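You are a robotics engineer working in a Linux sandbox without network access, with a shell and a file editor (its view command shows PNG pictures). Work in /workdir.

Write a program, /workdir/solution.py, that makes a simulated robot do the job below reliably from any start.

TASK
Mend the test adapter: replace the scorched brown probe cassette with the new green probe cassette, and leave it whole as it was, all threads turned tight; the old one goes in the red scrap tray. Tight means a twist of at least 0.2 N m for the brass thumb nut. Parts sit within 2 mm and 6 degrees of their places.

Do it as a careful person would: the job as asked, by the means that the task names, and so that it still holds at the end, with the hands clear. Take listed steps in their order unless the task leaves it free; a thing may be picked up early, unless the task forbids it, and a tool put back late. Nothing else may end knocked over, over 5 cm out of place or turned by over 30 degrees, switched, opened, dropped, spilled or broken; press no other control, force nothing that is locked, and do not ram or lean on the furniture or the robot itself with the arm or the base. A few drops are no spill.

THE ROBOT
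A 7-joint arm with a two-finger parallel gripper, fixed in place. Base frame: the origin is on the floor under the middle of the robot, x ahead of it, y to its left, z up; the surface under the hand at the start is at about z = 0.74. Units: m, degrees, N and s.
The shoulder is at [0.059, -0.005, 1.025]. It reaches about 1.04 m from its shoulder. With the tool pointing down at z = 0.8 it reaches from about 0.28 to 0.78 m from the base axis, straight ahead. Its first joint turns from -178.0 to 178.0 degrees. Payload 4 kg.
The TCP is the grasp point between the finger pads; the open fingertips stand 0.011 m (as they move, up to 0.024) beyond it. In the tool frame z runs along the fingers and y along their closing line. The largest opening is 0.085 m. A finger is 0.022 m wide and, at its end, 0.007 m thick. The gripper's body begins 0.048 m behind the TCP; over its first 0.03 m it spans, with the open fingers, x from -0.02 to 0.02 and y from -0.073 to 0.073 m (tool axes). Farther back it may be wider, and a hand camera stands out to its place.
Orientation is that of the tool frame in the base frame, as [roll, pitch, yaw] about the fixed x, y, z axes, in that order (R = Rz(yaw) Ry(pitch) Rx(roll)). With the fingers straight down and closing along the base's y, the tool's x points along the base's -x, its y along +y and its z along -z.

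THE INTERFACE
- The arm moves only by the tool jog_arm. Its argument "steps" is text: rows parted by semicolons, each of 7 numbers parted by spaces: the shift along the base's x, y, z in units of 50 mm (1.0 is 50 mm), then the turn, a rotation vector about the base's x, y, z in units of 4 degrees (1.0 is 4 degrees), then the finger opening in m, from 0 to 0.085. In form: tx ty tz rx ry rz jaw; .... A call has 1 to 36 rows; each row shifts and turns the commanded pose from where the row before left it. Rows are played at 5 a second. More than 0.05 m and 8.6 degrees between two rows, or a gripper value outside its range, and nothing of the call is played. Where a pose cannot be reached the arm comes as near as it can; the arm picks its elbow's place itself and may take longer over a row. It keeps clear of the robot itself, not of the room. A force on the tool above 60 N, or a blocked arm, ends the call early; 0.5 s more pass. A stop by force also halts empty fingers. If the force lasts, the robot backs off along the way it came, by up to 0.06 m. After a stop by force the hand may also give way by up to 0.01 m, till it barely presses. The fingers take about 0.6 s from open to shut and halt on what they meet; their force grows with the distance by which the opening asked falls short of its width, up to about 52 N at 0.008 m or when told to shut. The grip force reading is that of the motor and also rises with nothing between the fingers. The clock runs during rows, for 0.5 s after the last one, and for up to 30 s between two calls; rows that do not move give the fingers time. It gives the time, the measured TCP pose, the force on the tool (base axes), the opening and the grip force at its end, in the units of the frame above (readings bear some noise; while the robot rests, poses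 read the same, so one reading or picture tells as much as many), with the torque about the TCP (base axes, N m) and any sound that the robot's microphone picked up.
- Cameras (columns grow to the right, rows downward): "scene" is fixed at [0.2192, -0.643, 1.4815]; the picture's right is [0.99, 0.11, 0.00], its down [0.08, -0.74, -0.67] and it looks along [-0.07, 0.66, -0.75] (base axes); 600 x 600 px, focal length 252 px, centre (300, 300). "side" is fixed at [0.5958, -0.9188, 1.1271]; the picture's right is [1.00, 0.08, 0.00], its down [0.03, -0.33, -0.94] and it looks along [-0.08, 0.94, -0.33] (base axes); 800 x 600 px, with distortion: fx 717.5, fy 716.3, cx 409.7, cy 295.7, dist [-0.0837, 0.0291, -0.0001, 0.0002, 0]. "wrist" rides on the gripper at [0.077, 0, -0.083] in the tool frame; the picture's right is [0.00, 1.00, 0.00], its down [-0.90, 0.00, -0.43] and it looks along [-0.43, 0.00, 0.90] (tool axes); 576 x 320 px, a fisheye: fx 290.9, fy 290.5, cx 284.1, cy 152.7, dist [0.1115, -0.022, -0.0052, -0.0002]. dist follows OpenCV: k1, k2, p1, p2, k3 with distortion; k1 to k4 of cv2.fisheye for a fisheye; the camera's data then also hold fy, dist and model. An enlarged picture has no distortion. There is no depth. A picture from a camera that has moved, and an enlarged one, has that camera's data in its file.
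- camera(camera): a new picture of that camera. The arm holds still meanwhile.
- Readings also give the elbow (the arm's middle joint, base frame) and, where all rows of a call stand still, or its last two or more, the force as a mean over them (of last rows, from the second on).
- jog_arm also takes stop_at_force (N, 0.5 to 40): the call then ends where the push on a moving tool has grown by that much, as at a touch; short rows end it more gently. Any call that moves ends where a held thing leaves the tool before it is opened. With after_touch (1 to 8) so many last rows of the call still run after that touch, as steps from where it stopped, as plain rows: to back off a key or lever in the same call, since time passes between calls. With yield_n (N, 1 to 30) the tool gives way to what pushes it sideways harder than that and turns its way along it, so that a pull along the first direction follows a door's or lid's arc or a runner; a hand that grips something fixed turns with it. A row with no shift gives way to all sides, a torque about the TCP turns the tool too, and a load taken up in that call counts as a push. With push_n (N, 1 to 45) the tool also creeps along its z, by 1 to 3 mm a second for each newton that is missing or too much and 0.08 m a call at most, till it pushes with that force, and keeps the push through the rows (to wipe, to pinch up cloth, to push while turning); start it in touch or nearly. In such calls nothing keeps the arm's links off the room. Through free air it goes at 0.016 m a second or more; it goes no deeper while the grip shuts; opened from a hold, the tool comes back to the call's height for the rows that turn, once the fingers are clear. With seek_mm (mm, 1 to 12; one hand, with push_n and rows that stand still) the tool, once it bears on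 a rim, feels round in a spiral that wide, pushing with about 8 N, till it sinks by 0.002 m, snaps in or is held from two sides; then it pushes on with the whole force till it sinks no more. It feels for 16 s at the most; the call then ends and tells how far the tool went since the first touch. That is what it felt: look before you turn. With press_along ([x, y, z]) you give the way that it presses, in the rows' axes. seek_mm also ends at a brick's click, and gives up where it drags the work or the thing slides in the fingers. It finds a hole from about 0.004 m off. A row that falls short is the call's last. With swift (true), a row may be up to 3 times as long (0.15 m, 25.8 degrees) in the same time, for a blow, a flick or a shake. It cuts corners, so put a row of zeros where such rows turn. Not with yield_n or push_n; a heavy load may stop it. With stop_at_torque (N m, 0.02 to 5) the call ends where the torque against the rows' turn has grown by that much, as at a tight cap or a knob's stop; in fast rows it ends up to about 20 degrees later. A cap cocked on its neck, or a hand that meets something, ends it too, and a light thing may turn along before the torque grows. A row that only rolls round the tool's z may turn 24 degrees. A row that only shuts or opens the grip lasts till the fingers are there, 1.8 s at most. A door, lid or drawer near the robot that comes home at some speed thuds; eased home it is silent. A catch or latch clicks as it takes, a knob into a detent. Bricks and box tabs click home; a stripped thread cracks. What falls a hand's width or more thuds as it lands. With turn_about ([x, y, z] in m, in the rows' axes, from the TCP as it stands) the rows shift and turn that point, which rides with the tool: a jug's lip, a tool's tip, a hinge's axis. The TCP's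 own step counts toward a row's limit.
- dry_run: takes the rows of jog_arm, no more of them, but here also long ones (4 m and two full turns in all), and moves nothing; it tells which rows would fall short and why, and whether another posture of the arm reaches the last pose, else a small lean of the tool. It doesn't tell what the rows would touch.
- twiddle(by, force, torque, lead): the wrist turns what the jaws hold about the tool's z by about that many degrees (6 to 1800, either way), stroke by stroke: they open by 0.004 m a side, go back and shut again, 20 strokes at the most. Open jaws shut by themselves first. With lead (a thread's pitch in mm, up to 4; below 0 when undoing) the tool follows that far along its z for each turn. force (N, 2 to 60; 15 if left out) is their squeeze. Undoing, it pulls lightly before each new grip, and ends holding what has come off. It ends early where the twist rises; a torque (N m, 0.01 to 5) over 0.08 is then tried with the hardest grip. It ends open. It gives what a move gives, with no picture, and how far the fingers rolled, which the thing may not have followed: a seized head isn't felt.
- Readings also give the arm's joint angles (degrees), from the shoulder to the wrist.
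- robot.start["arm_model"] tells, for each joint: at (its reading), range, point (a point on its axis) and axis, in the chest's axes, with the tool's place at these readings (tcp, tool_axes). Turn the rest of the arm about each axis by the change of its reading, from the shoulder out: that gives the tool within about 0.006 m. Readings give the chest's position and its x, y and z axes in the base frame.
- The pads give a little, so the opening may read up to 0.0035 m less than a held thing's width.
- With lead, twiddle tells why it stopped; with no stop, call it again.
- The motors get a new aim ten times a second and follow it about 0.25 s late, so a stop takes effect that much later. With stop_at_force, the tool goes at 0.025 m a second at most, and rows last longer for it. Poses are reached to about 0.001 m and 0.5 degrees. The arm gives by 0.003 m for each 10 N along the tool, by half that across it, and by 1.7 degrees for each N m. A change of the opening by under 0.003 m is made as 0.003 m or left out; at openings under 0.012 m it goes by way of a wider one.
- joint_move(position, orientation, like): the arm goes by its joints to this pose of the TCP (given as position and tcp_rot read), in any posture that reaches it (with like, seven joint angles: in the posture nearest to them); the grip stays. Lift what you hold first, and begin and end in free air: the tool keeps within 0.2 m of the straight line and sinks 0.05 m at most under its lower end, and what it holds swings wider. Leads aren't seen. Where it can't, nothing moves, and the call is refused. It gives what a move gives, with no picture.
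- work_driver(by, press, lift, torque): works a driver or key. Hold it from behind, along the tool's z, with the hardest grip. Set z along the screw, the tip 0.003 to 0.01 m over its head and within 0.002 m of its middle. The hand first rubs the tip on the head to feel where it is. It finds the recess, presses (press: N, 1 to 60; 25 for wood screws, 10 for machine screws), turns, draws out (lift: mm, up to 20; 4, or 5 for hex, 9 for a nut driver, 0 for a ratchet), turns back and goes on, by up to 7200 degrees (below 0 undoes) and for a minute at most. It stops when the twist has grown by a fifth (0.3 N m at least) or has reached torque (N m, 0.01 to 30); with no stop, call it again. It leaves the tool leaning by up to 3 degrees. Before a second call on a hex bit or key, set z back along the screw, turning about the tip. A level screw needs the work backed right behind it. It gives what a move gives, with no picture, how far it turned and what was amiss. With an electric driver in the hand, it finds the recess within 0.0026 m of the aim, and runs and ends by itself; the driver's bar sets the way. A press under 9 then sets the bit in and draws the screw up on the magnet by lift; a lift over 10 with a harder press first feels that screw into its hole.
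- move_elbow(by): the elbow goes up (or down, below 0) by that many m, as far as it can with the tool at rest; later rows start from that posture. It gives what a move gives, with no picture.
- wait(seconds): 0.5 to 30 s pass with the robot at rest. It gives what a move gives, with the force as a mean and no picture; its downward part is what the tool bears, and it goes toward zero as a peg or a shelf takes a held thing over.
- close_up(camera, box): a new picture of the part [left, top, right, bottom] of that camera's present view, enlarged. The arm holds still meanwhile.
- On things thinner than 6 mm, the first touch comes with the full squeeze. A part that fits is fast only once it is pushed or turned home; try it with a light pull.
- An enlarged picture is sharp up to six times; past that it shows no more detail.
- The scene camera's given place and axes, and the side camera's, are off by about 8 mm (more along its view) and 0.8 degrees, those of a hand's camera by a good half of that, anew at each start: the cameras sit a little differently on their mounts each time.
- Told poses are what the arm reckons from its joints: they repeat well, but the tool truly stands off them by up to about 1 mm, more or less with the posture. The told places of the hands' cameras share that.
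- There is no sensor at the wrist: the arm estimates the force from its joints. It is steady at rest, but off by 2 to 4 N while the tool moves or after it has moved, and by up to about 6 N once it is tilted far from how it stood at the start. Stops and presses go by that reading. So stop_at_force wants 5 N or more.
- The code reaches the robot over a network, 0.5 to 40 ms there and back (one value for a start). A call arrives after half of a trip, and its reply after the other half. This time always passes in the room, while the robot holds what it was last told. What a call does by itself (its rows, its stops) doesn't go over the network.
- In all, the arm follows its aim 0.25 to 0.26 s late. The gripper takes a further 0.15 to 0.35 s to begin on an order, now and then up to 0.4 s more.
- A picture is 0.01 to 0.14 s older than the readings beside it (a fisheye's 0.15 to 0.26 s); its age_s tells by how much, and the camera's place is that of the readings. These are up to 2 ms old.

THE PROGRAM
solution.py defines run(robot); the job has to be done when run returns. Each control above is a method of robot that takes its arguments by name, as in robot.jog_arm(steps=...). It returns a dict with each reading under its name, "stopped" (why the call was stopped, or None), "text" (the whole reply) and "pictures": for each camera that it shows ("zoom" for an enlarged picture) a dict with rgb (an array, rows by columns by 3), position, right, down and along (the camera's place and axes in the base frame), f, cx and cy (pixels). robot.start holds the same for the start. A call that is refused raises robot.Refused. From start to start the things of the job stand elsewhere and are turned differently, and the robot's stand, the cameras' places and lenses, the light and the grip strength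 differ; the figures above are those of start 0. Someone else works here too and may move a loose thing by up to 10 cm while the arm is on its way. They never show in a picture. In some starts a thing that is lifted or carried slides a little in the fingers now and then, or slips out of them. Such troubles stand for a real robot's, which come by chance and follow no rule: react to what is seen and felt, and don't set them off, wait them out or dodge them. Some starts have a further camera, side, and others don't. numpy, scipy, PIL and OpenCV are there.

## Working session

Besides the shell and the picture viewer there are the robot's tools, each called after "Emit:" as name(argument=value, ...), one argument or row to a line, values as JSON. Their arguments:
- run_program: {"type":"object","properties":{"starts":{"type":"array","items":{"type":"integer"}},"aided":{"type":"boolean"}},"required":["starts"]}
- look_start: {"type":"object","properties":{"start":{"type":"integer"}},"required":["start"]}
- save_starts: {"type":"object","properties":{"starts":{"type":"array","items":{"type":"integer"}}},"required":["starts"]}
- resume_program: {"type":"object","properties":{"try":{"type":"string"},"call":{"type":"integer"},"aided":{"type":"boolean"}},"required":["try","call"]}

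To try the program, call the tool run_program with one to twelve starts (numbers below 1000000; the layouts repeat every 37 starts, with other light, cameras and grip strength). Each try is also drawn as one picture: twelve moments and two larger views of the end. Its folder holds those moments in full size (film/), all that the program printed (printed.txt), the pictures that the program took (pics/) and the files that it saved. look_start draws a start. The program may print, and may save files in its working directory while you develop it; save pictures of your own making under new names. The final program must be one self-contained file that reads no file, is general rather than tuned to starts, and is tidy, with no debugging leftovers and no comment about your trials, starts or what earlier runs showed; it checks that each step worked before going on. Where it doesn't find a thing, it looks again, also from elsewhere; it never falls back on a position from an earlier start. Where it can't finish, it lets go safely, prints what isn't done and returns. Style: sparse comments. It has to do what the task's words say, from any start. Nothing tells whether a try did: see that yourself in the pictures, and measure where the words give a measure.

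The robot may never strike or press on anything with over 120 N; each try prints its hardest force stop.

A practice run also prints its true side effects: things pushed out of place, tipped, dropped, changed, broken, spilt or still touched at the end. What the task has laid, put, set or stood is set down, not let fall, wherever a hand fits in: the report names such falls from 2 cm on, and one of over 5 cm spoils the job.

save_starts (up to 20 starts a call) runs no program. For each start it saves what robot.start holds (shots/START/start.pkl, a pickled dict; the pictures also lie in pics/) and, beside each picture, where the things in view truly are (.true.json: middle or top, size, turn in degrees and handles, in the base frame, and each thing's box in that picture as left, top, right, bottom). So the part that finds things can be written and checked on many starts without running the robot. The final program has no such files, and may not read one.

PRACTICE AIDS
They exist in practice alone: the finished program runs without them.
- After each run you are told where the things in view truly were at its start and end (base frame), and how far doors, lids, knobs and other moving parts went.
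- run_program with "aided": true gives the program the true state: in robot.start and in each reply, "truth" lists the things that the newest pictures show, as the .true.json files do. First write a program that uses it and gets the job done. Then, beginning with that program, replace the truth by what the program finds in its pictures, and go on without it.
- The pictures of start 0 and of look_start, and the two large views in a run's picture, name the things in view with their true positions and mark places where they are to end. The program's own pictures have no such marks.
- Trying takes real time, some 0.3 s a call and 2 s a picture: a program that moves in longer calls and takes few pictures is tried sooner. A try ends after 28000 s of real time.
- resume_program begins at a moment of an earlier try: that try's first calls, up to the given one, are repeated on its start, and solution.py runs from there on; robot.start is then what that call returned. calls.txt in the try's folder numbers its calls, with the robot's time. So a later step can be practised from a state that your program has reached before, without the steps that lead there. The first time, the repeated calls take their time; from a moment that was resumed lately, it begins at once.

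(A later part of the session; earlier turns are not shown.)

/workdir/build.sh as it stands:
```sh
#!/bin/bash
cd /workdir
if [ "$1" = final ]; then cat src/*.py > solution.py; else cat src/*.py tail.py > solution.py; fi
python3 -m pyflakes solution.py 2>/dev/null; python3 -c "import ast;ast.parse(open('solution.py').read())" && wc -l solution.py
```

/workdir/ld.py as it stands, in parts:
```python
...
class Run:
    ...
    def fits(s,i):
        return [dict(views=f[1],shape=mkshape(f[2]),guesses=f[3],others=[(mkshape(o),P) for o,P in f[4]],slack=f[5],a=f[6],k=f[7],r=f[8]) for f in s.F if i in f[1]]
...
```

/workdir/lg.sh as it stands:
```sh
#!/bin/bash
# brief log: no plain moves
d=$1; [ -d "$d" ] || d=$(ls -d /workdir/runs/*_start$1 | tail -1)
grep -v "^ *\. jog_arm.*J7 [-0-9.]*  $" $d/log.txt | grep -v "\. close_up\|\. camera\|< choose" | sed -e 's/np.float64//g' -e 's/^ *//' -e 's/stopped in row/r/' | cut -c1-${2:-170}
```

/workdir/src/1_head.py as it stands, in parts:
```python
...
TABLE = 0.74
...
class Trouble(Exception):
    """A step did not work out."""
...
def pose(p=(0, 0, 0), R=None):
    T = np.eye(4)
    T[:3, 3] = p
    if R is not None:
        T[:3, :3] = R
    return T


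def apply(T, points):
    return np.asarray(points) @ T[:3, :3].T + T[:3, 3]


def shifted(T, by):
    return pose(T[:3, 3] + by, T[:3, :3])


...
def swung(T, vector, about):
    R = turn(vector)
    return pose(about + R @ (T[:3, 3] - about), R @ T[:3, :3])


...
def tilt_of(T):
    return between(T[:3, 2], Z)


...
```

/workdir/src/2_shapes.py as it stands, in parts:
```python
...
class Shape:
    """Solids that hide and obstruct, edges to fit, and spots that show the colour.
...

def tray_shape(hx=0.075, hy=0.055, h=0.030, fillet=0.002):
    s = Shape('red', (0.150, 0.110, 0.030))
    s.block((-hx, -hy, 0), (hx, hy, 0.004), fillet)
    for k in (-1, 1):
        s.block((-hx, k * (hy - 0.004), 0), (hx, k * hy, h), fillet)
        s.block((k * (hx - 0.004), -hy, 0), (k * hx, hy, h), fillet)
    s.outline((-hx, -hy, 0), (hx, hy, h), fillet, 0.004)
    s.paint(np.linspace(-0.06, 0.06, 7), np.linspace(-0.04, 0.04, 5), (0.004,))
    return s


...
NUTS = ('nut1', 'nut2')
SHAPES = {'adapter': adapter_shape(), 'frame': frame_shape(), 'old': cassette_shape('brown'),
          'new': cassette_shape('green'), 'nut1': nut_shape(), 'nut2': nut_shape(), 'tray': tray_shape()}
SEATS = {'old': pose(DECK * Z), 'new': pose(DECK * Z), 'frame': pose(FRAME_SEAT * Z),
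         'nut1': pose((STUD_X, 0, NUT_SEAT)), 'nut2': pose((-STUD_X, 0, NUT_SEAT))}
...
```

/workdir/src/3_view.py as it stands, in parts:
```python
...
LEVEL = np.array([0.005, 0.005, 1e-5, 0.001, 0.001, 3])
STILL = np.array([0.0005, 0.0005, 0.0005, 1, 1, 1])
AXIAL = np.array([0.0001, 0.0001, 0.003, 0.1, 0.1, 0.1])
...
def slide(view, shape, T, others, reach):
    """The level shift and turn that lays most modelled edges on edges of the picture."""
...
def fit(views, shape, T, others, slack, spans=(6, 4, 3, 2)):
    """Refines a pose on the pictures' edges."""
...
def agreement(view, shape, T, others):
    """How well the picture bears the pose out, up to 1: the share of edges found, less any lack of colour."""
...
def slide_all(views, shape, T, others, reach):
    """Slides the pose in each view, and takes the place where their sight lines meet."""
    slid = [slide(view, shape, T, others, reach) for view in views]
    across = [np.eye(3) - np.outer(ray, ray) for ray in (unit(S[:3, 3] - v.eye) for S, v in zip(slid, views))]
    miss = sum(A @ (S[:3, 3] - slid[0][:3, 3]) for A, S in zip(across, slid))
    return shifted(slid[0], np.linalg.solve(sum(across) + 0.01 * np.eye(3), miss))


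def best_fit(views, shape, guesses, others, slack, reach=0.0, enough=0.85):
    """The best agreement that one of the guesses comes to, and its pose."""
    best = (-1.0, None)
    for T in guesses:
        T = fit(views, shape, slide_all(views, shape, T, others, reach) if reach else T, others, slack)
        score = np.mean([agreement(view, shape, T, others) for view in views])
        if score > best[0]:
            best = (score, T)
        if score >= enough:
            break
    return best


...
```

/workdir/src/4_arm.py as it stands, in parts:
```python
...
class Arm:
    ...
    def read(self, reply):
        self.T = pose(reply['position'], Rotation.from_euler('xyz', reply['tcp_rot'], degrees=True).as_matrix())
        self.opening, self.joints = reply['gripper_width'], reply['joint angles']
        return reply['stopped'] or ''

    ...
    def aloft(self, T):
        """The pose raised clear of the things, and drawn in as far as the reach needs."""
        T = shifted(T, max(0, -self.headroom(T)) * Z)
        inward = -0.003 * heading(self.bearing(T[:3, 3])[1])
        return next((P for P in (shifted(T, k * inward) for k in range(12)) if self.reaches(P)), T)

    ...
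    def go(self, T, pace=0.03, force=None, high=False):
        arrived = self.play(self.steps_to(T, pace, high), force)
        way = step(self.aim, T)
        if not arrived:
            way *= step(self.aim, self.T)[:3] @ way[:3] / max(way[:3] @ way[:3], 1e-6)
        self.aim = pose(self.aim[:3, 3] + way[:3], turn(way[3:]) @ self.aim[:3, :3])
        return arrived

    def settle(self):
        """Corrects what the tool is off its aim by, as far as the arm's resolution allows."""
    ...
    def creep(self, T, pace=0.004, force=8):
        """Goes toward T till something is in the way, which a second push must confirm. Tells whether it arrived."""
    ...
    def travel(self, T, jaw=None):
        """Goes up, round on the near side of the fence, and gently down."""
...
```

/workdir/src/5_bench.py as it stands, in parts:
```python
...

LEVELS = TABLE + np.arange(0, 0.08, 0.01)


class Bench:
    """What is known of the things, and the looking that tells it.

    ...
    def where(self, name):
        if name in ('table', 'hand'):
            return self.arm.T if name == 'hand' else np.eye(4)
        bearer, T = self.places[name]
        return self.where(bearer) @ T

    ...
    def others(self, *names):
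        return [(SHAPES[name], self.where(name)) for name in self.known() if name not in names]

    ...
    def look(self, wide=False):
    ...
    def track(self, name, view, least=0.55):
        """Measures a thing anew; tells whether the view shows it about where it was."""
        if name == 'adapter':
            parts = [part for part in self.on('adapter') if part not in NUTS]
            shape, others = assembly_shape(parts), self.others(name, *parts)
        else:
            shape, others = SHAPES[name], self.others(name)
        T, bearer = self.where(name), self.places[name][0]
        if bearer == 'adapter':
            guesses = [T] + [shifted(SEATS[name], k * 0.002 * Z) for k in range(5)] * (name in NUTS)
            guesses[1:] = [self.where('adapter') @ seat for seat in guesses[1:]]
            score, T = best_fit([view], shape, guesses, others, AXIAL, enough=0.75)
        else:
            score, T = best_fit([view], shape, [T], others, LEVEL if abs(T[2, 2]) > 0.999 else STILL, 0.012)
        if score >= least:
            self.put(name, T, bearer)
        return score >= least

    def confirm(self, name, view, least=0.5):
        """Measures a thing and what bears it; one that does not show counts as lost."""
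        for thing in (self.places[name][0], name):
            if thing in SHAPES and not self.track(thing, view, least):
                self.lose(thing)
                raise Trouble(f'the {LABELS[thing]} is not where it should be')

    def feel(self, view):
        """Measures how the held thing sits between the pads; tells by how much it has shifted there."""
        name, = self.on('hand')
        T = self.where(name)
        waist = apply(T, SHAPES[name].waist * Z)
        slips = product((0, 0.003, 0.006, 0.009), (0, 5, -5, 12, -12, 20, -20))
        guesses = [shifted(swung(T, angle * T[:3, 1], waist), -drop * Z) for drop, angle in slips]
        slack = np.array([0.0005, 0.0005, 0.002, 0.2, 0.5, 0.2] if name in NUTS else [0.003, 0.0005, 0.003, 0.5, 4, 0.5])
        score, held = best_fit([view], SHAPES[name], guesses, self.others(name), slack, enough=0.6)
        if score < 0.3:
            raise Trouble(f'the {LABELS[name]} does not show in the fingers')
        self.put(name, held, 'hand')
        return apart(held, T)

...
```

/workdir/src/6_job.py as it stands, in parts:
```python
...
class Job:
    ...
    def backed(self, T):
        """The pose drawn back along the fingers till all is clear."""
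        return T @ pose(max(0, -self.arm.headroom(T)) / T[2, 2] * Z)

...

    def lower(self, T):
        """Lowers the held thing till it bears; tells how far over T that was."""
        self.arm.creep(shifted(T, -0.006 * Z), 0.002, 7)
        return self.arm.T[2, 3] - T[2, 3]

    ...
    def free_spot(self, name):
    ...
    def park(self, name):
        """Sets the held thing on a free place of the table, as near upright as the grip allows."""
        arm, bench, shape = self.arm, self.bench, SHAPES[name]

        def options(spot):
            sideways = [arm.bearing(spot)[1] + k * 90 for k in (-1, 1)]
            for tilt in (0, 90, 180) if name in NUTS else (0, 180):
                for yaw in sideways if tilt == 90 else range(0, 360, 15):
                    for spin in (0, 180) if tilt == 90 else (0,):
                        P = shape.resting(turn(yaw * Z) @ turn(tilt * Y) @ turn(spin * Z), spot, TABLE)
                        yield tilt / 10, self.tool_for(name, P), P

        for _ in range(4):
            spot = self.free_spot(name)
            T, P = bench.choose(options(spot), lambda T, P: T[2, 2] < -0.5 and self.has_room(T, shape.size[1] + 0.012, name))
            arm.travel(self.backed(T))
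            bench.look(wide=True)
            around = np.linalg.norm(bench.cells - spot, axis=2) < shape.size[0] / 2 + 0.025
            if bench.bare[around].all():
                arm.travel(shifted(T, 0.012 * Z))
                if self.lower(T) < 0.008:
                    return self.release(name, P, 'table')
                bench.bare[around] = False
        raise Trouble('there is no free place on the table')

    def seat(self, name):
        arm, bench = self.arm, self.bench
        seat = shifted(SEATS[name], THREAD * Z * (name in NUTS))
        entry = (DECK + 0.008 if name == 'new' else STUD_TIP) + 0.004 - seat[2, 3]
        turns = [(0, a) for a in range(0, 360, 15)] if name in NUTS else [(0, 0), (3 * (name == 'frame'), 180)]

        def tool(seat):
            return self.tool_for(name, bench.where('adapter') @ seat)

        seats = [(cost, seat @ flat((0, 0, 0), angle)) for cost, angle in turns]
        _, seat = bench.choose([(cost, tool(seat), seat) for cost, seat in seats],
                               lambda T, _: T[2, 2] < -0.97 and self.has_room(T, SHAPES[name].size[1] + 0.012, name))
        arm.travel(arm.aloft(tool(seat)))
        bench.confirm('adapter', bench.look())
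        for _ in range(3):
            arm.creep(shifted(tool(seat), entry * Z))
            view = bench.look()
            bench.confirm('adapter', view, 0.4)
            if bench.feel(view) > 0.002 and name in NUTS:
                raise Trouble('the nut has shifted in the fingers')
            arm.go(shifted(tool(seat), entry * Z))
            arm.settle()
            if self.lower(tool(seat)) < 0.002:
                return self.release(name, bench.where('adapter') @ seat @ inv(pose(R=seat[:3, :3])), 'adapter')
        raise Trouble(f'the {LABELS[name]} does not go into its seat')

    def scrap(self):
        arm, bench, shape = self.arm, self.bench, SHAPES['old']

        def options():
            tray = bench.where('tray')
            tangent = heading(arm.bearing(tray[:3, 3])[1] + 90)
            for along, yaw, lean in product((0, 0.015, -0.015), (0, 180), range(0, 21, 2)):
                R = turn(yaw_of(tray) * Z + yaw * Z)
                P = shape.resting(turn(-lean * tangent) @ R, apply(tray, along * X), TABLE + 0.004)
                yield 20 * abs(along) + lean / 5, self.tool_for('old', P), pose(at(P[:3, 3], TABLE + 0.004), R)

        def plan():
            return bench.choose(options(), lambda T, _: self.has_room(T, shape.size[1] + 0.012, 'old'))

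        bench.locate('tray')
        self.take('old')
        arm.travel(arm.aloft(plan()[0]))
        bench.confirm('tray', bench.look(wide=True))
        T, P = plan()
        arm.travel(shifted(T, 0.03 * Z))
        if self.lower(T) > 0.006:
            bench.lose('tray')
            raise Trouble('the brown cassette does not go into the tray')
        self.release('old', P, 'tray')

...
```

View /workdir/tmp/a.png

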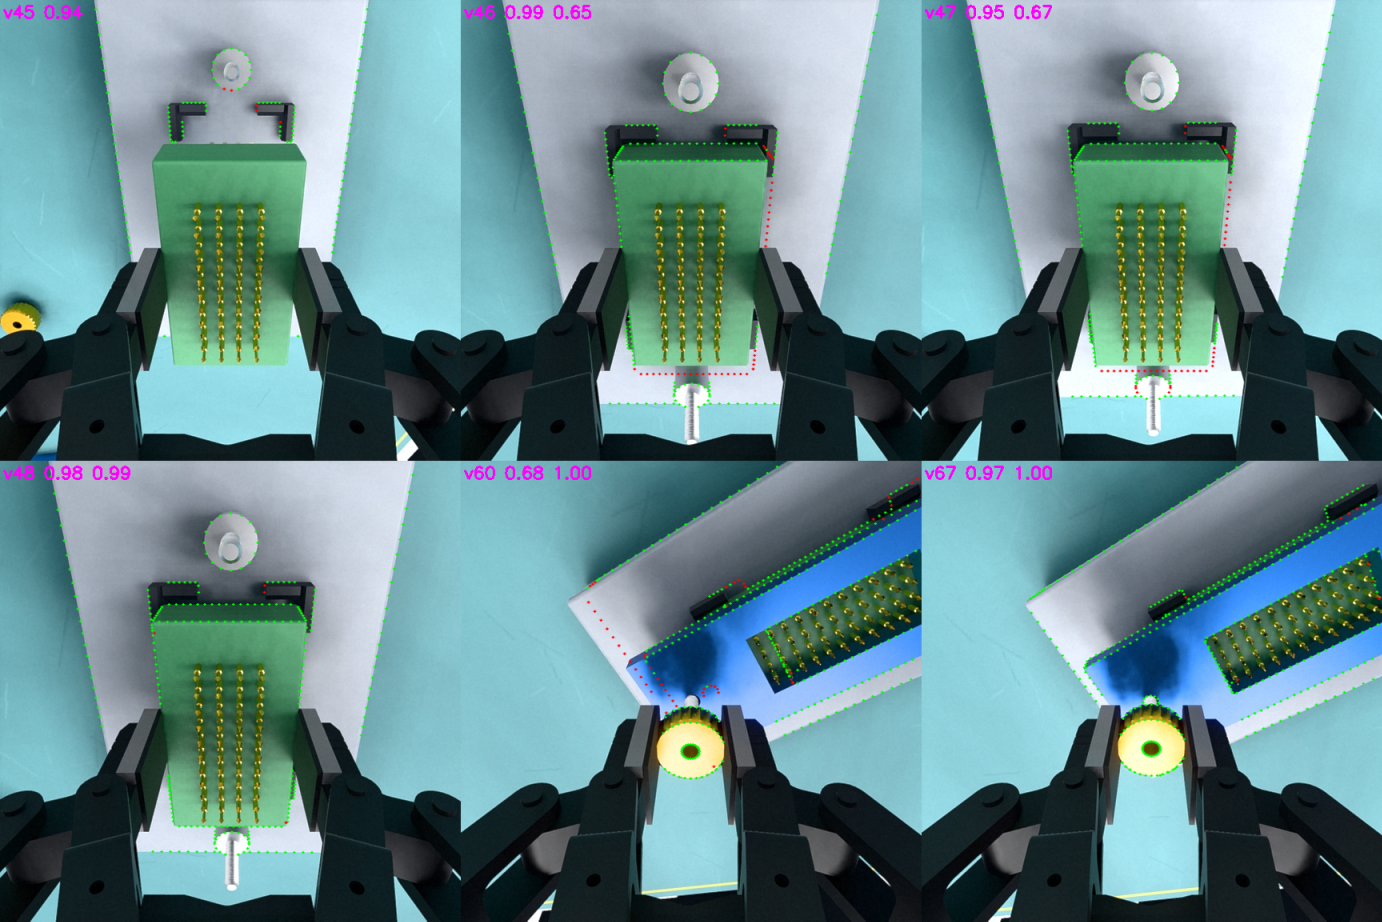

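```bash
cd /workdir && cp -r src tmp/src_v1 && python3 - <<'E'
import re
def sub(f,a,b):
    s=open(f).read(); assert s.count(a)==1,(f,a,s.count(a)); open(f,'w').write(s.replace(a,b))
sub('src/3_view.py','''    """The best agreement that one of the guesses comes to, and its pose."""
    best = (-1.0, None)
    for T in guesses:
        T = fit(views, shape, slide_all(views, shape, T, others, reach) if reach else T, others, slack)
        score = np.mean([agreement(view, shape, T, others) for view in views])
        if score > best[0]:
''','''    """The best agreement that one of the guesses comes to, and its pose. In a near tie the earlier guess wins."""
    best = (-1.0, None)
    for T in guesses:
        T = fit(views, shape, slide_all(views, shape, T, others, reach) if reach else T, others, slack)
        score = np.mean([agreement(view, shape, T, others) for view in views])
        if score > best[0] + 0.02:
''')
sub('src/5_bench.py','''        T, bearer = self.where(name), self.places[name][0]
        if bearer == 'adapter':
            guesses = [T] + [shifted(SEATS[name], k * 0.002 * Z) for k in range(5)] * (name in NUTS)
            guesses[1:] = [self.where('adapter') @ seat for seat in guesses[1:]]
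            score, T = best_fit([view], shape, guesses, others, AXIAL, enough=0.75)
        else:
            score, T = best_fit([view], shape, [T], others, LEVEL if abs(T[2, 2]) > 0.999 else STILL, 0.012)
''','''        T, bearer = self.where(name), self.places[name][0]
        if bearer == 'adapter':
            seat = self.where('adapter') @ SEATS[name]
            guesses = [shifted(seat, k * 0.002 * Z) for k in range(5) if name in NUTS]
            score, T = best_fit([view], shape, [T, *guesses], others, AXIAL, enough=0.75)
        else:
            guesses = [slide(view, shape, T, others, reach) for reach in (0.005, 0.012)]
            score, T = best_fit([view], shape, [T, *guesses], others, LEVEL if abs(T[2, 2]) > 0.999 else STILL)
''')
sub('src/5_bench.py','''        slips = product((0, 0.003, 0.006, 0.009), (0, 5, -5, 12, -12, 20, -20))
        guesses = [shifted(swung(T, angle * T[:3, 1], waist), -drop * Z) for drop, angle in slips]
        slack = np.array([0.0005, 0.0005, 0.002, 0.2, 0.5, 0.2] if name in NUTS else [0.003, 0.0005, 0.003, 0.5, 4, 0.5])
        score, held = best_fit([view], SHAPES[name], guesses, self.others(name), slack, enough=0.6)
        if score < 0.3:
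''','''        guesses = [shifted(swung(T, angle * T[:3, 1], waist), self.arm.T[:3, :3] @ (x, 0, z)) for angle, x, z in SLIPS]
        slack = np.array([0.002, 0.0005, 0.003, 0.3, 0.5 if name in NUTS else 4, 0.3])
        score, held = best_fit([view], SHAPES[name], guesses, self.others(name), slack, enough=0.88)
        if score < 0.4:
''')
sub('src/5_bench.py','''LEVELS = TABLE + np.arange(0, 0.08, 0.01)
''','''LEVELS = TABLE + np.arange(0, 0.08, 0.01)

# The ways in which a thing may slide between the pads: a turn about the closing line, and shifts along x and z.
SLIPS = list(product((0, 7, -7, 15, -15, 25, -25), (0, 0.004, -0.004), (0, 0.004, -0.004, 0.008, 0.012)))
''')
sub('src/6_job.py','''            arm.travel(self.backed(T))
            bench.look(wide=True)
            around = np.linalg.norm(bench.cells - spot, axis=2) < shape.size[0] / 2 + 0.025
            if bench.bare[around].all():
''','''            arm.travel(self.backed(T))
            slid = bench.feel(bench.look(wide=True)) > 0.003
            around = np.linalg.norm(bench.cells - spot, axis=2) < shape.size[0] / 2 + 0.025
            if not slid and bench.bare[around].all():
''')
sub('src/6_job.py','''        for _ in range(4):
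            spot = self.free_spot(name)''','''        for _ in range(6):
            spot = self.free_spot(name)''')
sub('src/6_job.py','''        arm.travel(arm.aloft(tool(seat)))
        bench.confirm('adapter', bench.look())
        for _ in range(3):
            arm.creep(shifted(tool(seat), entry * Z))
            view = bench.look()
            bench.confirm('adapter', view, 0.4)
            if bench.feel(view) > 0.002 and name in NUTS:
                raise Trouble('the nut has shifted in the fingers')
            arm.go(shifted(tool(seat), entry * Z))
            arm.settle()
''','''        arm.travel(arm.aloft(tool(seat)))
        self.sight('adapter')
        for _ in range(4):
            arm.creep(shifted(tool(seat), entry * Z))
            self.sight('adapter')
            arm.creep(shifted(tool(seat), entry * Z))
            arm.settle()
''')
sub('src/6_job.py','''        bench.confirm('tray', bench.look(wide=True))
        T, P = plan()
''','''        self.sight('tray', wide=True)
        T, P = plan()
''')
sub('src/6_job.py','''    def lower(self, T):''','''    def sight(self, goal, wide=False):
        """Measures the held thing and its goal in one picture."""
        view = self.bench.look(wide)
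        self.bench.feel(view)
        self.bench.confirm(goal, view)

    def lower(self, T):''')
sub('src/2_shapes.py','''def tray_shape(hx=0.075, hy=0.055, h=0.030, fillet=0.002):
    s = Shape('red', (0.150, 0.110, 0.030))
''','''def tray_shape():
    hx, hy, h, fillet = 0.075, 0.055, 0.030, 0.002
    s = Shape('red', (2 * hx, 2 * hy, h))
''')
E
cat > t2.py <<'E'
from ld import *
import time
R=Run('013_start0')
for i in range(len(R.V)):
    for f in R.fits(i):
        if len(f['guesses'])==28:
            v=R.view(i); T=f['guesses'][0]; sh=f['shape']; tool=R.V[i]['T']
            waist=apply(T,sh.waist*Z)
            g=[shifted(swung(T,a*T[:3,1],waist),tool[:3,:3]@(x,0,z)) for a,x,z in SLIPS]
            slack=np.array([0.002,0.0005,0.003,0.3,0.5 if sh.colour=='brass' else 4,0.3])
            t=time.time(); s,H=best_fit([v],sh,g,f['others'],slack,enough=0.88)
            print(i,sh.colour,'%.2f'%s,H[:3,3],'tilt %.1f'%tilt_of(H),'old %.2f'%f['r'][0],f['r'][1][:3,3],'%.1fs'%(time.time()-t))
E
python3 t2.py
```

```text
16 brass 0.98 [ 0.4885 -0.0182  0.8379] tilt 0.2 old 1.00 [ 0.4888 -0.0182  0.8383] 0.0s
22 brass 0.94 [ 0.5335 -0.1424  0.8425] tilt 0.2 old 0.96 [ 0.5329 -0.1425  0.8433] 0.0s
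33 blue 0.97 [ 0.5106 -0.0808  0.8375] tilt 0.2 old 0.97 [ 0.5106 -0.0808  0.8375] 0.0s
39 brown 1.00 [ 0.511  -0.0812  0.8324] tilt 0.5 old 1.00 [ 0.511  -0.0812  0.8324] 0.0s
44 green 0.97 [0.4419 0.1268 0.835 ] tilt 0.3 old 0.97 [0.4419 0.1268 0.835 ] 0.0s
46 green 1.00 [ 0.5108 -0.081   0.7772] tilt 1.3 old 0.65 [ 0.5101 -0.0822  0.7818] 0.1s
47 green 1.00 [ 0.5105 -0.0811  0.7808] tilt 0.9 old 0.67 [ 0.5101 -0.082   0.7838] 0.0s
48 green 0.99 [ 0.5109 -0.0807  0.7826] tilt 0.2 old 0.99 [ 0.5109 -0.0807  0.7826] 0.0s
52 blue 0.97 [0.5923 0.2799 0.8366] tilt 0.3 old 0.97 [0.5923 0.2799 0.8366] 0.0s
54 blue 0.95 [ 0.51   -0.081   0.8188] tilt 0.3 old 0.95 [ 0.51   -0.081   0.8188] 0.0s
58 brass 0.98 [0.6195 0.0705 0.8359] tilt 0.2 old 0.98 [0.6197 0.0705 0.8362] 0.0s
60 brass 1.00 [ 0.4887 -0.0191  0.8216] tilt 0.1 old 1.00 [ 0.4889 -0.0191  0.8218] 0.0s
65 brass 0.98 [0.5807 0.1099 0.8363] tilt 0.1 old 0.97 [0.5805 0.1099 0.8361] 0.0s
67 brass 1.00 [ 0.4876 -0.0202  0.8194] tilt 0.4 old 1.00 [ 0.4878 -0.0203  0.8197] 0.0s
75 brass 1.00 [ 0.4223 -0.2582  0.835 ] tilt 0.1 old 1.00 [ 0.4223 -0.2582  0.835 ] 0.0s
77 brass 0.96 [ 0.5342 -0.1432  0.8189] tilt 0.2 old 0.96 [ 0.5341 -0.1432  0.8188] 0.0s
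```

```bash
cd /workdir && ./build.sh
```

```text
1484 solution.py
```

Emit:
run_program(
  starts=[32,23,1],
  aided=true,
)

```text
start 32: the program ran to its end; ended at 1882 s after 877 calls; force stops 0; side effects: none; picture: runs/014_start32/film.png
truly, at the start (base frame, m): grey test adapter middle [0.561, 0.49, 0.778], turned -4.0 degrees; green probe cassette middle [0.397, 0.596, 0.755], turned -100.0 degrees; blue clamping frame middle [0.561, 0.49, 0.799], turned -4.0 degrees; brass thumb nut middle [0.495, 0.495, 0.812], turned -4.0 degrees; brass thumb nut middle [0.627, 0.486, 0.812], turned -4.0 degrees; scorched brown probe cassette middle [0.561, 0.49, 0.789], turned -4.0 degrees; red scrap tray top [0.682, 0.272, 0.744], turned -45.0 degrees; red scrap tray middle [0.682, 0.272, 0.755], turned -45.0 degrees
truly, at the end (base frame, m): grey test adapter middle [0.529, 0.457, 0.778], turned -3.0 degrees; green probe cassette middle [0.397, 0.596, 0.755], turned -100.0 degrees; blue clamping frame middle [0.466, 0.339, 0.745], turned 0.0 degrees; brass thumb nut middle [0.329, 0.46, 0.748], turned -162.0 degrees; brass thumb nut middle [0.493, 0.263, 0.753], turned -26.0 degrees; scorched brown probe cassette middle [0.546, 0.061, 0.755], turned 14.0 degrees; red scrap tray top [0.682, 0.272, 0.744], turned -45.0 degrees; red scrap tray middle [0.682, 0.272, 0.755], turned -45.0 degrees
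Trouble: stopped in row 5: the held thing left the tool; the commanded pose is now the measured one.
Trouble: the scrap tray is not to be seen.
Trouble: the scrap tray is not to be seen.
Trouble: the scrap tray is not to be seen.
Trouble: the scrap tray is not to be seen.
Trouble: the brown cassette does not go into the tray.
Trouble: the scrap tray is not to be seen.
Trouble: the brown cassette is not between the fingers.
Trouble: the scrap tray is not to be seen.
Trouble: the scrap tray is not to be seen.
Trouble: the scrap tray is not to be seen.
Trouble: the scrap tray is not to be seen.
Trouble: the scrap tray is not to be seen.
Not done: find the scrap tray; put the brown cassette in the tray; put the green cassette in place; put the clamping frame in place; put on the first nut; tighten the first nut; put on the second nut; tighten the second nut; slide the adapter back; check the work.
real 690 s, 272 views

start 23: the program ran to its end; ended at 2042 s after 921 calls; force stops 0; side effects: none; picture: runs/014_start23/film.png
truly, at the start (base frame, m): grey test adapter middle [0.563, 0.33, 0.778], turned -10.0 degrees; green probe cassette middle [0.6, 0.622, 0.755], turned 19.0 degrees; blue clamping frame middle [0.563, 0.331, 0.799], turned -10.0 degrees; brass thumb nut middle [0.498, 0.342, 0.812], turned -10.0 degrees; brass thumb nut middle [0.628, 0.32, 0.812], turned -10.0 degrees; scorched brown probe cassette middle [0.563, 0.331, 0.789], turned -10.0 degrees; red scrap tray top [0.753, 0.202, 0.744], turned -45.0 degrees
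truly, at the end (base frame, m): grey test adapter middle [0.563, 0.33, 0.778], turned -10.0 degrees; green probe cassette middle [0.6, 0.622, 0.755], turned 19.0 degrees; blue clamping frame middle [0.352, 0.519, 0.745], turned 60.0 degrees; brass thumb nut middle [0.372, 0.352, 0.748], turned -90.0 degrees; brass thumb nut middle [0.592, 0.16, 0.748], turned -30.0 degrees; scorched brown probe cassette middle [0.66, 0.01, 0.755], turned 0.0 degrees; red scrap tray top [0.755, 0.204, 0.744], turned -44.0 degrees
Trouble: stopped in row 12: the held thing left the tool; the commanded pose is now the measured one.
Trouble: the scrap tray is not where it should be.
Trouble: the scrap tray is not to be seen.
Trouble: the arm does not get there.
Trouble: the scrap tray is not to be seen.
Trouble: the scrap tray is not to be seen.
Trouble: the scrap tray is not to be seen.
Trouble: the scrap tray is not to be seen.
Trouble: the scrap tray is not to be seen.
Trouble: the scrap tray is not to be seen.
Trouble: the scrap tray is not to be seen.
Trouble: the scrap tray is not to be seen.
Trouble: the brown cassette is not where it should be.
Trouble: the brown cassette does not go into the tray.
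Not done: find the scrap tray; put the brown cassette in the tray; put the green cassette in place; put the clamping frame in place; put on the first nut; tighten the first nut; put on the second nut; tighten the second nut; check the work.
real 705 s, 257 views

start 1: the program ran to its end; ended at 1596 s after 503 calls; force stops 0; side effects: none; picture: runs/014_start1/film.png
truly, at the start (base frame, m): grey test adapter middle [0.625, -0.017, 0.778], turned -135.0 degrees; green probe cassette middle [0.519, 0.207, 0.755], turned -62.0 degrees; blue clamping frame middle [0.626, -0.017, 0.799], turned -135.0 degrees; brass thumb nut middle [0.673, 0.029, 0.812], turned -135.0 degrees; brass thumb nut middle [0.579, -0.064, 0.812], turned -135.0 degrees; scorched brown probe cassette middle [0.626, -0.017, 0.789], turned -135.0 degrees; red scrap tray top [0.575, -0.29, 0.744], turned -90.0 degrees
truly, at the end (base frame, m): grey test adapter middle [0.626, -0.017, 0.778], turned -135.0 degrees; green probe cassette middle [0.626, -0.018, 0.789], turned 45.0 degrees; blue clamping frame middle [0.627, -0.018, 0.799], turned -135.0 degrees; brass thumb nut middle [0.673, 0.029, 0.812], turned 102.0 degrees; brass thumb nut middle [0.579, -0.064, 0.812], turned 36.0 degrees; scorched brown probe cassette middle [0.575, -0.292, 0.759], turned 90.0 degrees; red scrap tray top [0.575, -0.29, 0.744], turned -90.0 degrees; red scrap tray middle [0.575, -0.29, 0.755], turned -90.0 degrees
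Trouble: the thumb nut is not where it should be.
Trouble: the thumb nut is not where it should be.
Trouble: stopped in row 5: the held thing left the tool; the commanded pose is now the measured one.
Trouble: the thumb nut is not where it should be.
Trouble: the thumb nut is not where it should be.
Trouble: the thumb nut is not where it should be.
Trouble: the thumb nut is not where it should be.
Trouble: the thumb nut is not where it should be.
Trouble: the thumb nut is not where it should be.
Trouble: the thumb nut is not where it should be.
Trouble: the thumb nut is not where it should be.
Done.
real 632 s, 127 views
```

```bash
cd /workdir; ./lg.sh 32 190 | grep -v TRUTH | sed -n '1,200p'
```

```text
> survey
. joint_move [0.369 0.2845 1.05] [180 0 42.61] [42.61 15 0 90 0 75] t 8.3 [0.3686, 0.2842, 1.0501] [180.0, 0.2, 42.7] F [1.5, -0.5, -0.7] w 0.0851 J7 0.5  
< sightings adapter [v0 v1 v2] [0.4647, 0.3725, 0.74] 0.6 = [<0.5607 0.4925 0.7400 y174.0 t0.0>] (0.8s)
> calibrate <0.5607 0.4925 0.7400 y174.0 t0.0>
fit [v3] grey n 5 score 0.83 <0.5605 0.4913 0.7406 y176.1 t0.4> d [-0.1, 1.8, 0.6] (0.1s)
fit [v4] grey n 6 score 0.81 <0.5597 0.4906 0.7399 y176.1 t0.4> d [-0.9, -0.6, -0.7] (0.1s)
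fit [v5] grey n 6 score 0.82 <0.5608 0.4917 0.7402 y176.0 t0.2> d [0.2, 0.5, -0.4] (0.1s)
fit [v6] grey n 6 score 0.87 <0.5605 0.4912 0.7399 y176.1 t0.3> d [0.0, -0.0, -0.7] (0.2s)
mount [[-0.0015, 0.0003, 0.0001, 0.0566, 0.1437, 0.0557] <0.5599 0.4912 0.7400 y176.1 t0.0>] [(0.84), (0.82), (0.81), (0.86)]
< calibrate = True (11.7s)
< sightings new [v0 v1 v2] [0.4647, 0.3725, 0.74] 0.6 [0.74] = [<0.3957 0.6005 0.7400 y84.0 t0.0>] (0.5s)
< sightings tray [v0 v1 v2] [0.4647, 0.3725, 0.74] 0.6 [0.74] = [<0.7017 0.2525 0.7400 y42.0 t0.0>] (0.6s)
> drag [-0.0357, -0.035, -0.0]
> approach frame
fit [v7] grey n 3 score 0.90 <0.5597 0.4913 0.7400 y176.1 t0.0> d [-0.2, 0.1, -0.0] (0.0s)
fit [v7] blue n 1 score 0.87 <0.5597 0.4913 0.7938 y176.1 t0.0> d [-0.0, -0.0, -0.2] (0.0s)
> shut_on frame
fit [v8] blue n 1 score 0.91 <0.5598 0.4911 0.7942 y176.0 t0.0> d [0.1, -0.1, 0.4] (0.0s)
fit [v9] grey n 3 score 0.95 <0.5276 0.4581 0.7400 y176.2 t0.0> d [2.5, -0.5, -0.0] (0.1s)
> take_off nut1
> take nut1
> unscrew nut1
> approach nut1
fit [v10] grey n 3 score 0.87 <0.5275 0.4576 0.7400 y176.2 t0.0> d [-0.1, -0.5, -0.0] (0.0s)
fit [v10] brass n 6 score 0.90 <0.4616 0.4620 0.8040 y176.2 t0.0> d [0.0, -0.0, 0.0] (0.0s)
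. twiddle -1800 15 1 -1 t 152.2 [0.4634, 0.4619, 0.8334] [179.6, 0.0, -125.9] F [0.6, 0.5, 0.2] w 0.0361 J7 161.8  {'fingers rolled': -910.0, 'strokes': 6}
> approach nut1
fit [v11] grey n 3 score 0.87 <0.5278 0.4574 0.7400 y176.2 t0.0> d [0.3, -0.2, 0.0] (0.1s)
fit [v11] brass n 6 score 0.90 <0.4620 0.4617 0.8067 y176.2 t0.0> d [-0.0, -0.0, 0.5] (0.0s)
. twiddle -1440 15 1 -1 t 242.8 [0.4629, 0.4616, 0.837] [-179.5, 0.2, -124.6] F [1.1, -1.2, -1.7] w 0.0372 J7 162.6  {'fingers rolled': -910.0, 'strokes': 6}
> approach nut1
fit [v12] grey n 3 score 0.87 <0.5272 0.4576 0.7400 y176.3 t0.0> d [-0.6, 0.2, -0.0] (0.0s)
fit [v12] brass n 6 score 0.89 <0.4614 0.4618 0.8090 y176.3 t0.0> d [0.0, -0.0, -0.9] (0.0s)
. twiddle -629.9 15 1 -1 t 282.4 [0.4629, 0.4605, 0.8434] [180.0, 0.2, -125.1] F [1.3, -0.9, -0.7] w 0.0249 J7 162.5 it has come off its thread and is still held {'fingers rolled': -370.0, '
> lift nut1 <0.4634 0.4607 0.8156 y6.4 t0.3>
fit [v13] brass n 105 score 0.97 <0.4623 0.4620 0.8434 y54.9 t0.1> d [-0.6, 0.6, -0.4] (0.0s)
< feel v13 = 0.0009108 (0.0s)
< lift = True (1.7s)
> park nut1
< free_spot nut1 = [0.3299, 0.4601, 0.74] (0.1s)
fit [v14] brass n 105 score 0.96 <0.3273 0.4604 0.8343 y-119.8 t0.2> d [-2.1, 0.5, -0.9] (0.0s)
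< feel v14 = 0.002341 (0.0s)
> lower <0.3295 0.4611 0.7680 y60.0 t-0.2>
. jog_arm 12 7 t 303.6 [0.3292, 0.4606, 0.7679] [179.9, 0.1, 60.2] F [1.4, -0.1, -1.0] w 0.0244 J7 -4.8 r 11: TOUCH 
. jog_arm 5 7 t 304.9 [0.3292, 0.4606, 0.7679] [179.9, 0.1, 60.2] F [0.9, -0.1, -1.1] w 0.0244 J7 -4.8 r 4: TOUCH 
< lower = -6.344e-05 (1.7s)
> release nut1 <0.3299 0.4601 0.7400 y-120.0 t0.0> table
fit [v15] brass n 3 score 0.89 <0.3277 0.4611 0.7400 y-120.2 t0.0> d [-2.2, 1.0, -0.0] (0.0s)
> take_off nut2
> take nut2
> unscrew nut2
> approach nut2
fit [v16] grey n 3 score 0.96 <0.5277 0.4587 0.7400 y176.1 t0.0> d [0.5, 1.1, -0.0] (0.1s)
fit [v16] brass n 6 score 0.87 <0.5935 0.4541 0.8039 y176.1 t0.0> d [0.0, -0.0, -0.1] (0.0s)
. twiddle -1800 15 1 -1 t 400.4 [0.5947, 0.4537, 0.834] [-179.8, -0.3, -155.7] F [0.2, 0.6, -0.5] w 0.0361 J7 158.0  {'fingers rolled': -880.0, 'strokes': 6}
> approach nut2
fit [v17] grey n 3 score 0.98 <0.5275 0.4584 0.7400 y176.1 t0.0> d [-0.1, -0.2, 0.0] (0.1s)
fit [v17] brass n 6 score 0.91 <0.5934 0.4539 0.8066 y176.1 t0.0> d [0.0, -0.0, -0.2] (0.0s)
. twiddle -1491 15 1 -1 t 491.6 [0.5949, 0.454, 0.8376] [-179.2, 0.1, -155.5] F [0.5, -0.2, 0.1] w 0.0372 J7 158.0  {'fingers rolled': -880.0, 'strokes': 6}
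> approach nut2
fit [v18] grey n 3 score 0.96 <0.5277 0.4586 0.7400 y176.1 t0.0> d [0.1, 0.2, 0.0] (0.1s)
fit [v18] brass n 6 score 0.94 <0.5935 0.4541 0.8089 y176.1 t0.0> d [0.0, -0.0, -1.1] (0.0s)
. twiddle -682.5 15 1 -1 t 546.1 [0.5952, 0.4534, 0.8428] [179.8, 0.1, -155.2] F [0.2, -1.3, 0.6] w 0.0249 J7 158.4 it has come off its thread and is still held {'fingers rolled': -520.0, 's
> lift nut2 <0.5954 0.4533 0.8154 y-24.4 t0.2>
fit [v19] brass n 105 score 0.96 <0.5950 0.4542 0.8425 y24.8 t0.2> d [-0.5, 0.2, -0.9] (0.0s)
< feel v19 = 0.001045 (0.0s)
< lift = True (1.6s)
> park nut2
< free_spot nut2 = [0.4999, 0.3101, 0.74] (0.2s)
fit [v20] brass n 105 score 1.00 <0.4978 0.3109 0.8350 y-149.8 t0.2> d [-1.7, 0.8, 0.0] (0.0s)
< feel v20 = 0.001902 (0.0s)
> lower <0.4996 0.3104 0.7681 y30.0 t-0.1>
. jog_arm 12 7 t 565.1 [0.4992, 0.3105, 0.7676] [180.0, 0.1, 29.7] F [0.7, 0.7, 0.1] w 0.0249 J7 2.3 r 10: TOUCH 
. jog_arm 5 7 t 566.4 [0.4993, 0.3105, 0.7676] [180.0, 0.1, 29.7] F [0.8, 0.8, -0.4] w 0.0249 J7 2.3 r 4: TOUCH 
< lower = -0.0004598 (1.2s)
> release nut2 <0.4999 0.3101 0.7400 y-150.0 t0.0> table
fit [v21] brass n 3 score 0.90 <0.4980 0.3113 0.7400 y-149.8 t0.0> d [-1.9, 1.2, -0.0] (0.1s)
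> take_off frame
> take frame
> approach frame
fit [v22] grey n 3 score 0.91 <0.5275 0.4583 0.7400 y176.2 t0.0> d [-0.2, -0.3, -0.0] (0.1s)
fit [v22] blue n 1 score 0.88 <0.5275 0.4582 0.7939 y176.2 t0.0> d [-0.0, 0.1, -0.2] (0.0s)
> shut_on frame
fit [v23] blue n 1 score 0.89 <0.5276 0.4581 0.7942 y176.2 t0.0> d [0.1, -0.2, 0.2] (0.1s)
> lift frame <0.5276 0.4581 0.7942 y176.2 t0.0>
fit [v24] blue n 105 score 0.99 <0.5277 0.4593 0.8369 y176.0 t0.3> d [0.2, 0.6, -0.2] (0.1s)
< feel v24 = 0.0006983 (0.1s)
< lift = True (2.1s)
> park frame
< free_spot frame = [0.1999, 0.5801, 0.74] (0.2s)
. jog_arm 10 t 592.0 [0.4285, 0.3619, 0.8588] [-179.9, -0.1, -4.2] F [1.3, -1.7, -0.4] w 0.0 J7 -36.8 r 5: the held thing left the tool 
! park Trouble('r 5: the held thing left the tool; the commanded pose is now the measured one')
! take_off Trouble('r 5: the held thing left the tool; the commanded pose is now the measured one')
> free_hand
. wait 0.5 t 593.0 [0.4285, 0.3619, 0.8588] [180.0, -0.1, -4.2] F [1.4, 0.0, 0.0] w 0.0 J7 -36.8  
> search frame
< sightings frame [v25 v26] [0.4291, 0.3625, 0.76] 0.25 = [<0.4651 0.3415 0.7500 y0.0 t0.0>] (1.2s)
> recognise frame <0.4651 0.3415 0.7500 y0.0 t0.0>
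< sightings frame [v27 v28] [0.4651, 0.3415, 0.755] 0.132 arr = [<0.4651 0.3415 0.7500 y0.0 t0.0>] (0.5s)
< sightings frame [v27 v28] [0.4651, 0.3415, 0.755] 0.132 [0.74] = [<0.4651 0.3415 0.7400 y0.0 t0.0>] (0.1s)
fit [v27 v28] blue n 18 score 0.90 <0.4652 0.3398 0.7410 y-0.0 t0.6> d [0.1, -1.7, -9.0] (0.1s)
< recognise = True (3.6s)
> scrap
fit [v29] red n 3 score 0.18 <0.6886 0.2560 0.7400 y44.7 t0.0> d [-13.0, 3.6, 0.0] (0.1s)
> search tray
< sightings tray [v30 v31] [0.7017, 0.2525, 0.76] 0.25 = [<0.6807 0.2735 0.7400 y132.0 t0.0>] (0.2s)
> recognise tray <0.6807 0.2735 0.7400 y132.0 t0.0>
< sightings tray [v32 v33] [0.6807, 0.2735, 0.755] 0.125 arr = [<0.6957 0.2465 0.7400 y42.0 t0.0>] (0.2s)
< sightings tray [v32 v33] [0.6807, 0.2735, 0.755] 0.125 [0.74] = [<0.6957 0.2465 0.7400 y42.0 t0.0>] (0.2s)
fit [v32 v33] red n 2 score 0.14 <0.6841 0.2478 0.7603 y44.7 t4.5> d [-11.6, 1.3, 20.3] (0.2s)
< recognise = False (3.7s)
< sightings tray [v34 v35 v36] [0.4647, 0.3725, 0.74] 0.5 = [<0.7107 0.2615 0.7400 y42.0 t0.0>] (0.9s)
> recognise tray <0.7107 0.2615 0.7400 y42.0 t0.0>
< sightings tray [v37 v38] [0.7107, 0.2615, 0.755] 0.125 arr = [<0.7017 0.2555 0.7400 y48.0 t0.0>] (0.1s)
< sightings tray [v37 v38] [0.7107, 0.2615, 0.755] 0.125 [0.74] = [<0.7017 0.2555 0.7400 y48.0 t0.0>] (0.1s)
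fit [v37 v38] red n 2 score 0.17 <0.6938 0.2582 0.7415 y44.7 t0.6> d [-7.9, 2.7, 1.5] (0.2s)
< recognise = False (3.6s)
< sightings tray [v39 v40 v41 v42] [0.4647, 0.3725, 0.74] 0.7 = [<0.6657 0.3005 0.7400 y42.0 t0.0>] (1.1s)
> recognise tray <0.6657 0.3005 0.7400 y42.0 t0.0>
< sightings tray [v43 v44] [0.6657, 0.3005, 0.755] 0.125 arr = [<0.6957 0.2435 0.7400 y42.0 t0.0>] (0.1s)
< sightings tray [v43 v44] [0.6657, 0.3005, 0.755] 0.125 [0.74] = [<0.6957 0.2435 0.7400 y42.0 t0.0>] (0.1s)
fit [v43 v44] red n 2 score 0.24 <0.6898 0.2356 0.7514 y44.1 t6.2> d [-5.9, -7.9, 11.4] (0.1s)
< recognise = False (4.3s)
! search Trouble('the scrap tray is not to be seen')
! scrap Trouble('the scrap tray is not to be seen')
> free_hand
. wait 0.5 t 691.4 [0.6654, 0.3003, 0.8904] [180.0, 0.0, 82.4] F [2.3, -0.3, -1.3] w 0.0851 J7 53.5  
> search tray
< sightings tray [v45 v46] [0.7017, 0.2525, 0.76] 0.25 = [<0.6807 0.2735 0.7400 y132.0 t0.0>] (0.2s)
> recognise tray <0.6807 0.2735 0.7400 y132.0 t0.0>
< sightings tray [v47 v48] [0.6807, 0.2735, 0.755] 0.125 arr = [<0.6957 0.2465 0.7400 y42.0 t0.0>] (0.2s)
< sightings tray [v47 v48] [0.6807, 0.2735, 0.755] 0.125 [0.74] = [<0.6957 0.2465 0.7400 y42.0 t0.0>] (0.2s)
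fit [v47 v48] red n 2 score 0.15 <0.6828 0.2495 0.7611 y44.7 t3.3> d [-12.9, 3.0, 21.1] (0.2s)
< recognise = False (3.2s)
< sightings tray [v49 v50 v51] [0.4647, 0.3725, 0.74] 0.5 = [<0.7077 0.2615 0.7400 y48.0 t0.0>] (0.8s)
> recognise tray <0.7077 0.2615 0.7400 y48.0 t0.0>
< sightings tray [v52 v53] [0.7077, 0.2615, 0.755] 0.125 arr = [<0.6987 0.2525 0.7400 y42.0 t0.0>] (0.2s)
< sightings tray [v52 v53] [0.7077, 0.2615, 0.755] 0.125 [0.74] = [<0.6987 0.2525 0.7400 y42.0 t0.0>] (0.2s)
fit [v52 v53] red n 2 score 0.20 <0.6881 0.2526 0.7421 y43.8 t3.6> d [-10.5, 0.2, 2.1] (0.2s)
< recognise = False (3.5s)
< sightings tray [v54 v55 v56 v57] [0.4647, 0.3725, 0.74] 0.7 = [<0.6657 0.3005 0.7400 y42.0 t0.0>] (1.2s)
> recognise tray <0.6657 0.3005 0.7400 y42.0 t0.0>
< sightings tray [v58 v59] [0.6657, 0.3005, 0.755] 0.125 arr = [<0.6957 0.2435 0.7400 y42.0 t0.0>] (0.2s)
< sightings tray [v58 v59] [0.6657, 0.3005, 0.755] 0.125 [0.74] = [<0.6957 0.2435 0.7400 y42.0 t0.0>] (0.1s)
fit [v58 v59] red n 2 score 0.13 <0.6865 0.2392 0.7584 y43.0 t4.2> d [-9.2, -4.2, 18.4] (0.1s)
< recognise = False (3.7s)
! search Trouble('the scrap tray is not to be seen')
> free_hand
. wait 0.5 t 776.2 [0.6659, 0.3006, 0.8906] [180.0, 0.0, 82.2] F [3.9, 0.9, -0.3] w 0.0851 J7 53.1  
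> search tray
< sightings tray [v60 v61] [0.7017, 0.2525, 0.76] 0.25 = [<0.6807 0.2735 0.7400 y132.0 t0.0>] (0.3s)
> recognise tray <0.6807 0.2735 0.7400 y132.0 t0.0>
< sightings tray [v62 v63] [0.6807, 0.2735, 0.755] 0.125 arr = [<0.7047 0.2555 0.7400 y48.0 t0.0>] (0.2s)
< sightings tray [v62 v63] [0.6807, 0.2735, 0.755] 0.125 [0.74] = [<0.7047 0.2555 0.7400 y48.0 t0.0>] (0.2s)
fit [v62 v63] red n 2 score 0.15 <0.6977 0.2641 0.7414 y46.9 t1.4> d [-7.0, 8.6, 1.4] (0.2s)
< recognise = False (3.6s)
< sightings tray [v64 v65 v66] [0.4647, 0.3725, 0.74] 0.5 = [<0.7077 0.2615 0.7400 y48.0 t0.0>] (0.6s)
> recognise tray <0.7077 0.2615 0.7400 y48.0 t0.0>
< sightings tray [v67 v68] [0.7077, 0.2615, 0.755] 0.125 arr = [<0.6927 0.2465 0.7400 y48.0 t0.0>] (0.2s)
< sightings tray [v67 v68] [0.7077, 0.2615, 0.755] 0.125 [0.74] = [<0.6927 0.2465 0.7400 y48.0 t0.0>] (0.2s)
fit [v67 v68] red n 2 score 0.43 <0.6806 0.2455 0.7419 y44.6 t0.7> d [-12.1, -1.0, 1.9] (0.2s)
< recognise = True (3.6s)
> scrap
fit [v69] red n 3 score 0.42 <0.6810 0.2450 0.7400 y44.6 t0.0> d [0.4, -0.5, -0.0] (0.1s)
> search tray
< sightings tray [v70 v71] [0.6806, 0.2455, 0.76] 0.25 = [<0.6836 0.2725 0.7400 y132.0 t0.0>] (0.2s)
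> recognise tray <0.6836 0.2725 0.7400 y132.0 t0.0>
< sightings tray [v72 v73] [0.6836, 0.2725, 0.755] 0.125 arr = [<0.6956 0.2485 0.7400 y42.0 t0.0>] (0.2s)
< sightings tray [v72 v73] [0.6836, 0.2725, 0.755] 0.125 [0.74] = [<0.6956 0.2485 0.7400 y42.0 t0.0>] (0.1s)
fit [v72 v73] red n 2 score 0.20 <0.6821 0.2488 0.7591 y44.7 t4.5> d [-13.4, 0.3, 19.1] (0.2s)
< recognise = False (3.3s)
< sightings tray [v74 v75 v76] [0.4647, 0.3725, 0.74] 0.5 = [<0.6987 0.2525 0.7400 y42.0 t0.0>] (0.6s)
> recognise tray <0.6987 0.2525 0.7400 y42.0 t0.0>
< sightings tray [v77 v78] [0.6987, 0.2525, 0.755] 0.125 arr = [<0.6957 0.2495 0.7400 y42.0 t0.0>] (0.2s)
< sightings tray [v77 v78] [0.6987, 0.2525, 0.755] 0.125 [0.74] = [<0.6957 0.2495 0.7400 y42.0 t0.0>] (0.2s)
fit [v77 v78] red n 2 score 0.16 <0.6887 0.2514 0.7573 y44.8 t2.5> d [-6.9, 1.9, 17.3] (0.1s)
< recognise = False (3.3s)
< sightings tray [v79 v80 v81 v82] [0.4647, 0.3725, 0.74] 0.7 = [<0.6657 0.3005 0.7400 y42.0 t0.0>] (1.0s)
> recognise tray <0.6657 0.3005 0.7400 y42.0 t0.0>
< sightings tray [v83 v84] [0.6657, 0.3005, 0.755] 0.125 arr = [<0.6957 0.2435 0.7400 y42.0 t0.0>] (0.2s)
< sightings tray [v83 v84] [0.6657, 0.3005, 0.755] 0.125 [0.74] = [<0.6957 0.2435 0.7400 y42.0 t0.0>] (0.2s)
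fit [v83 v84] red n 2 score 0.10 <0.6889 0.2372 0.7583 y44.5 t2.2> d [-6.8, -6.3, 18.3] (0.3s)
< recognise = False (4.0s)
! search Trouble('the scrap tray is not to be seen')
! scrap Trouble('the scrap tray is not to be seen')
> free_hand
. wait 0.5 t 901.3 [0.6657, 0.3012, 0.8905] [179.9, -0.1, 82.6] F [1.3, 1.2, 1.3] w 0.0851 J7 51.9  
> search tray
< sightings tray [v85 v86] [0.6806, 0.2455, 0.76] 0.25 = [<0.6836 0.2725 0.7400 y132.0 t0.0>] (0.2s)
> recognise tray <0.6836 0.2725 0.7400 y132.0 t0.0>
< sightings tray [v87 v88] [0.6836, 0.2725, 0.755] 0.125 arr = [<0.6956 0.2485 0.7400 y42.0 t0.0>] (0.2s)
< sightings tray [v87 v88] [0.6836, 0.2725, 0.755] 0.125 [0.74] = [<0.6956 0.2485 0.7400 y42.0 t0.0>] (0.2s)
fit [v87 v88] red n 2 score 0.18 <0.6821 0.2490 0.7567 y44.7 t5.4> d [-13.5, 0.5, 16.7] (0.2s)
< recognise = False (3.0s)
< sightings tray [v89 v90 v91] [0.4647, 0.3725, 0.74] 0.5 = [<0.7077 0.2615 0.7400 y48.0 t0.0>] (0.9s)
> recognise tray <0.7077 0.2615 0.7400 y48.0 t0.0>
< sightings tray [v92 v93] [0.7077, 0.2615, 0.755] 0.125 arr = [<0.6927 0.2465 0.7400 y48.0 t0.0>] (0.2s)
< sightings tray [v92 v93] [0.7077, 0.2615, 0.755] 0.125 [0.74] = [<0.6927 0.2465 0.7400 y48.0 t0.0>] (0.2s)
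fit [v92 v93] red n 2 score 0.43 <0.6808 0.2454 0.7420 y44.6 t0.4> d [-11.8, -1.1, 2.0] (0.2s)
< recognise = True (3.6s)
```

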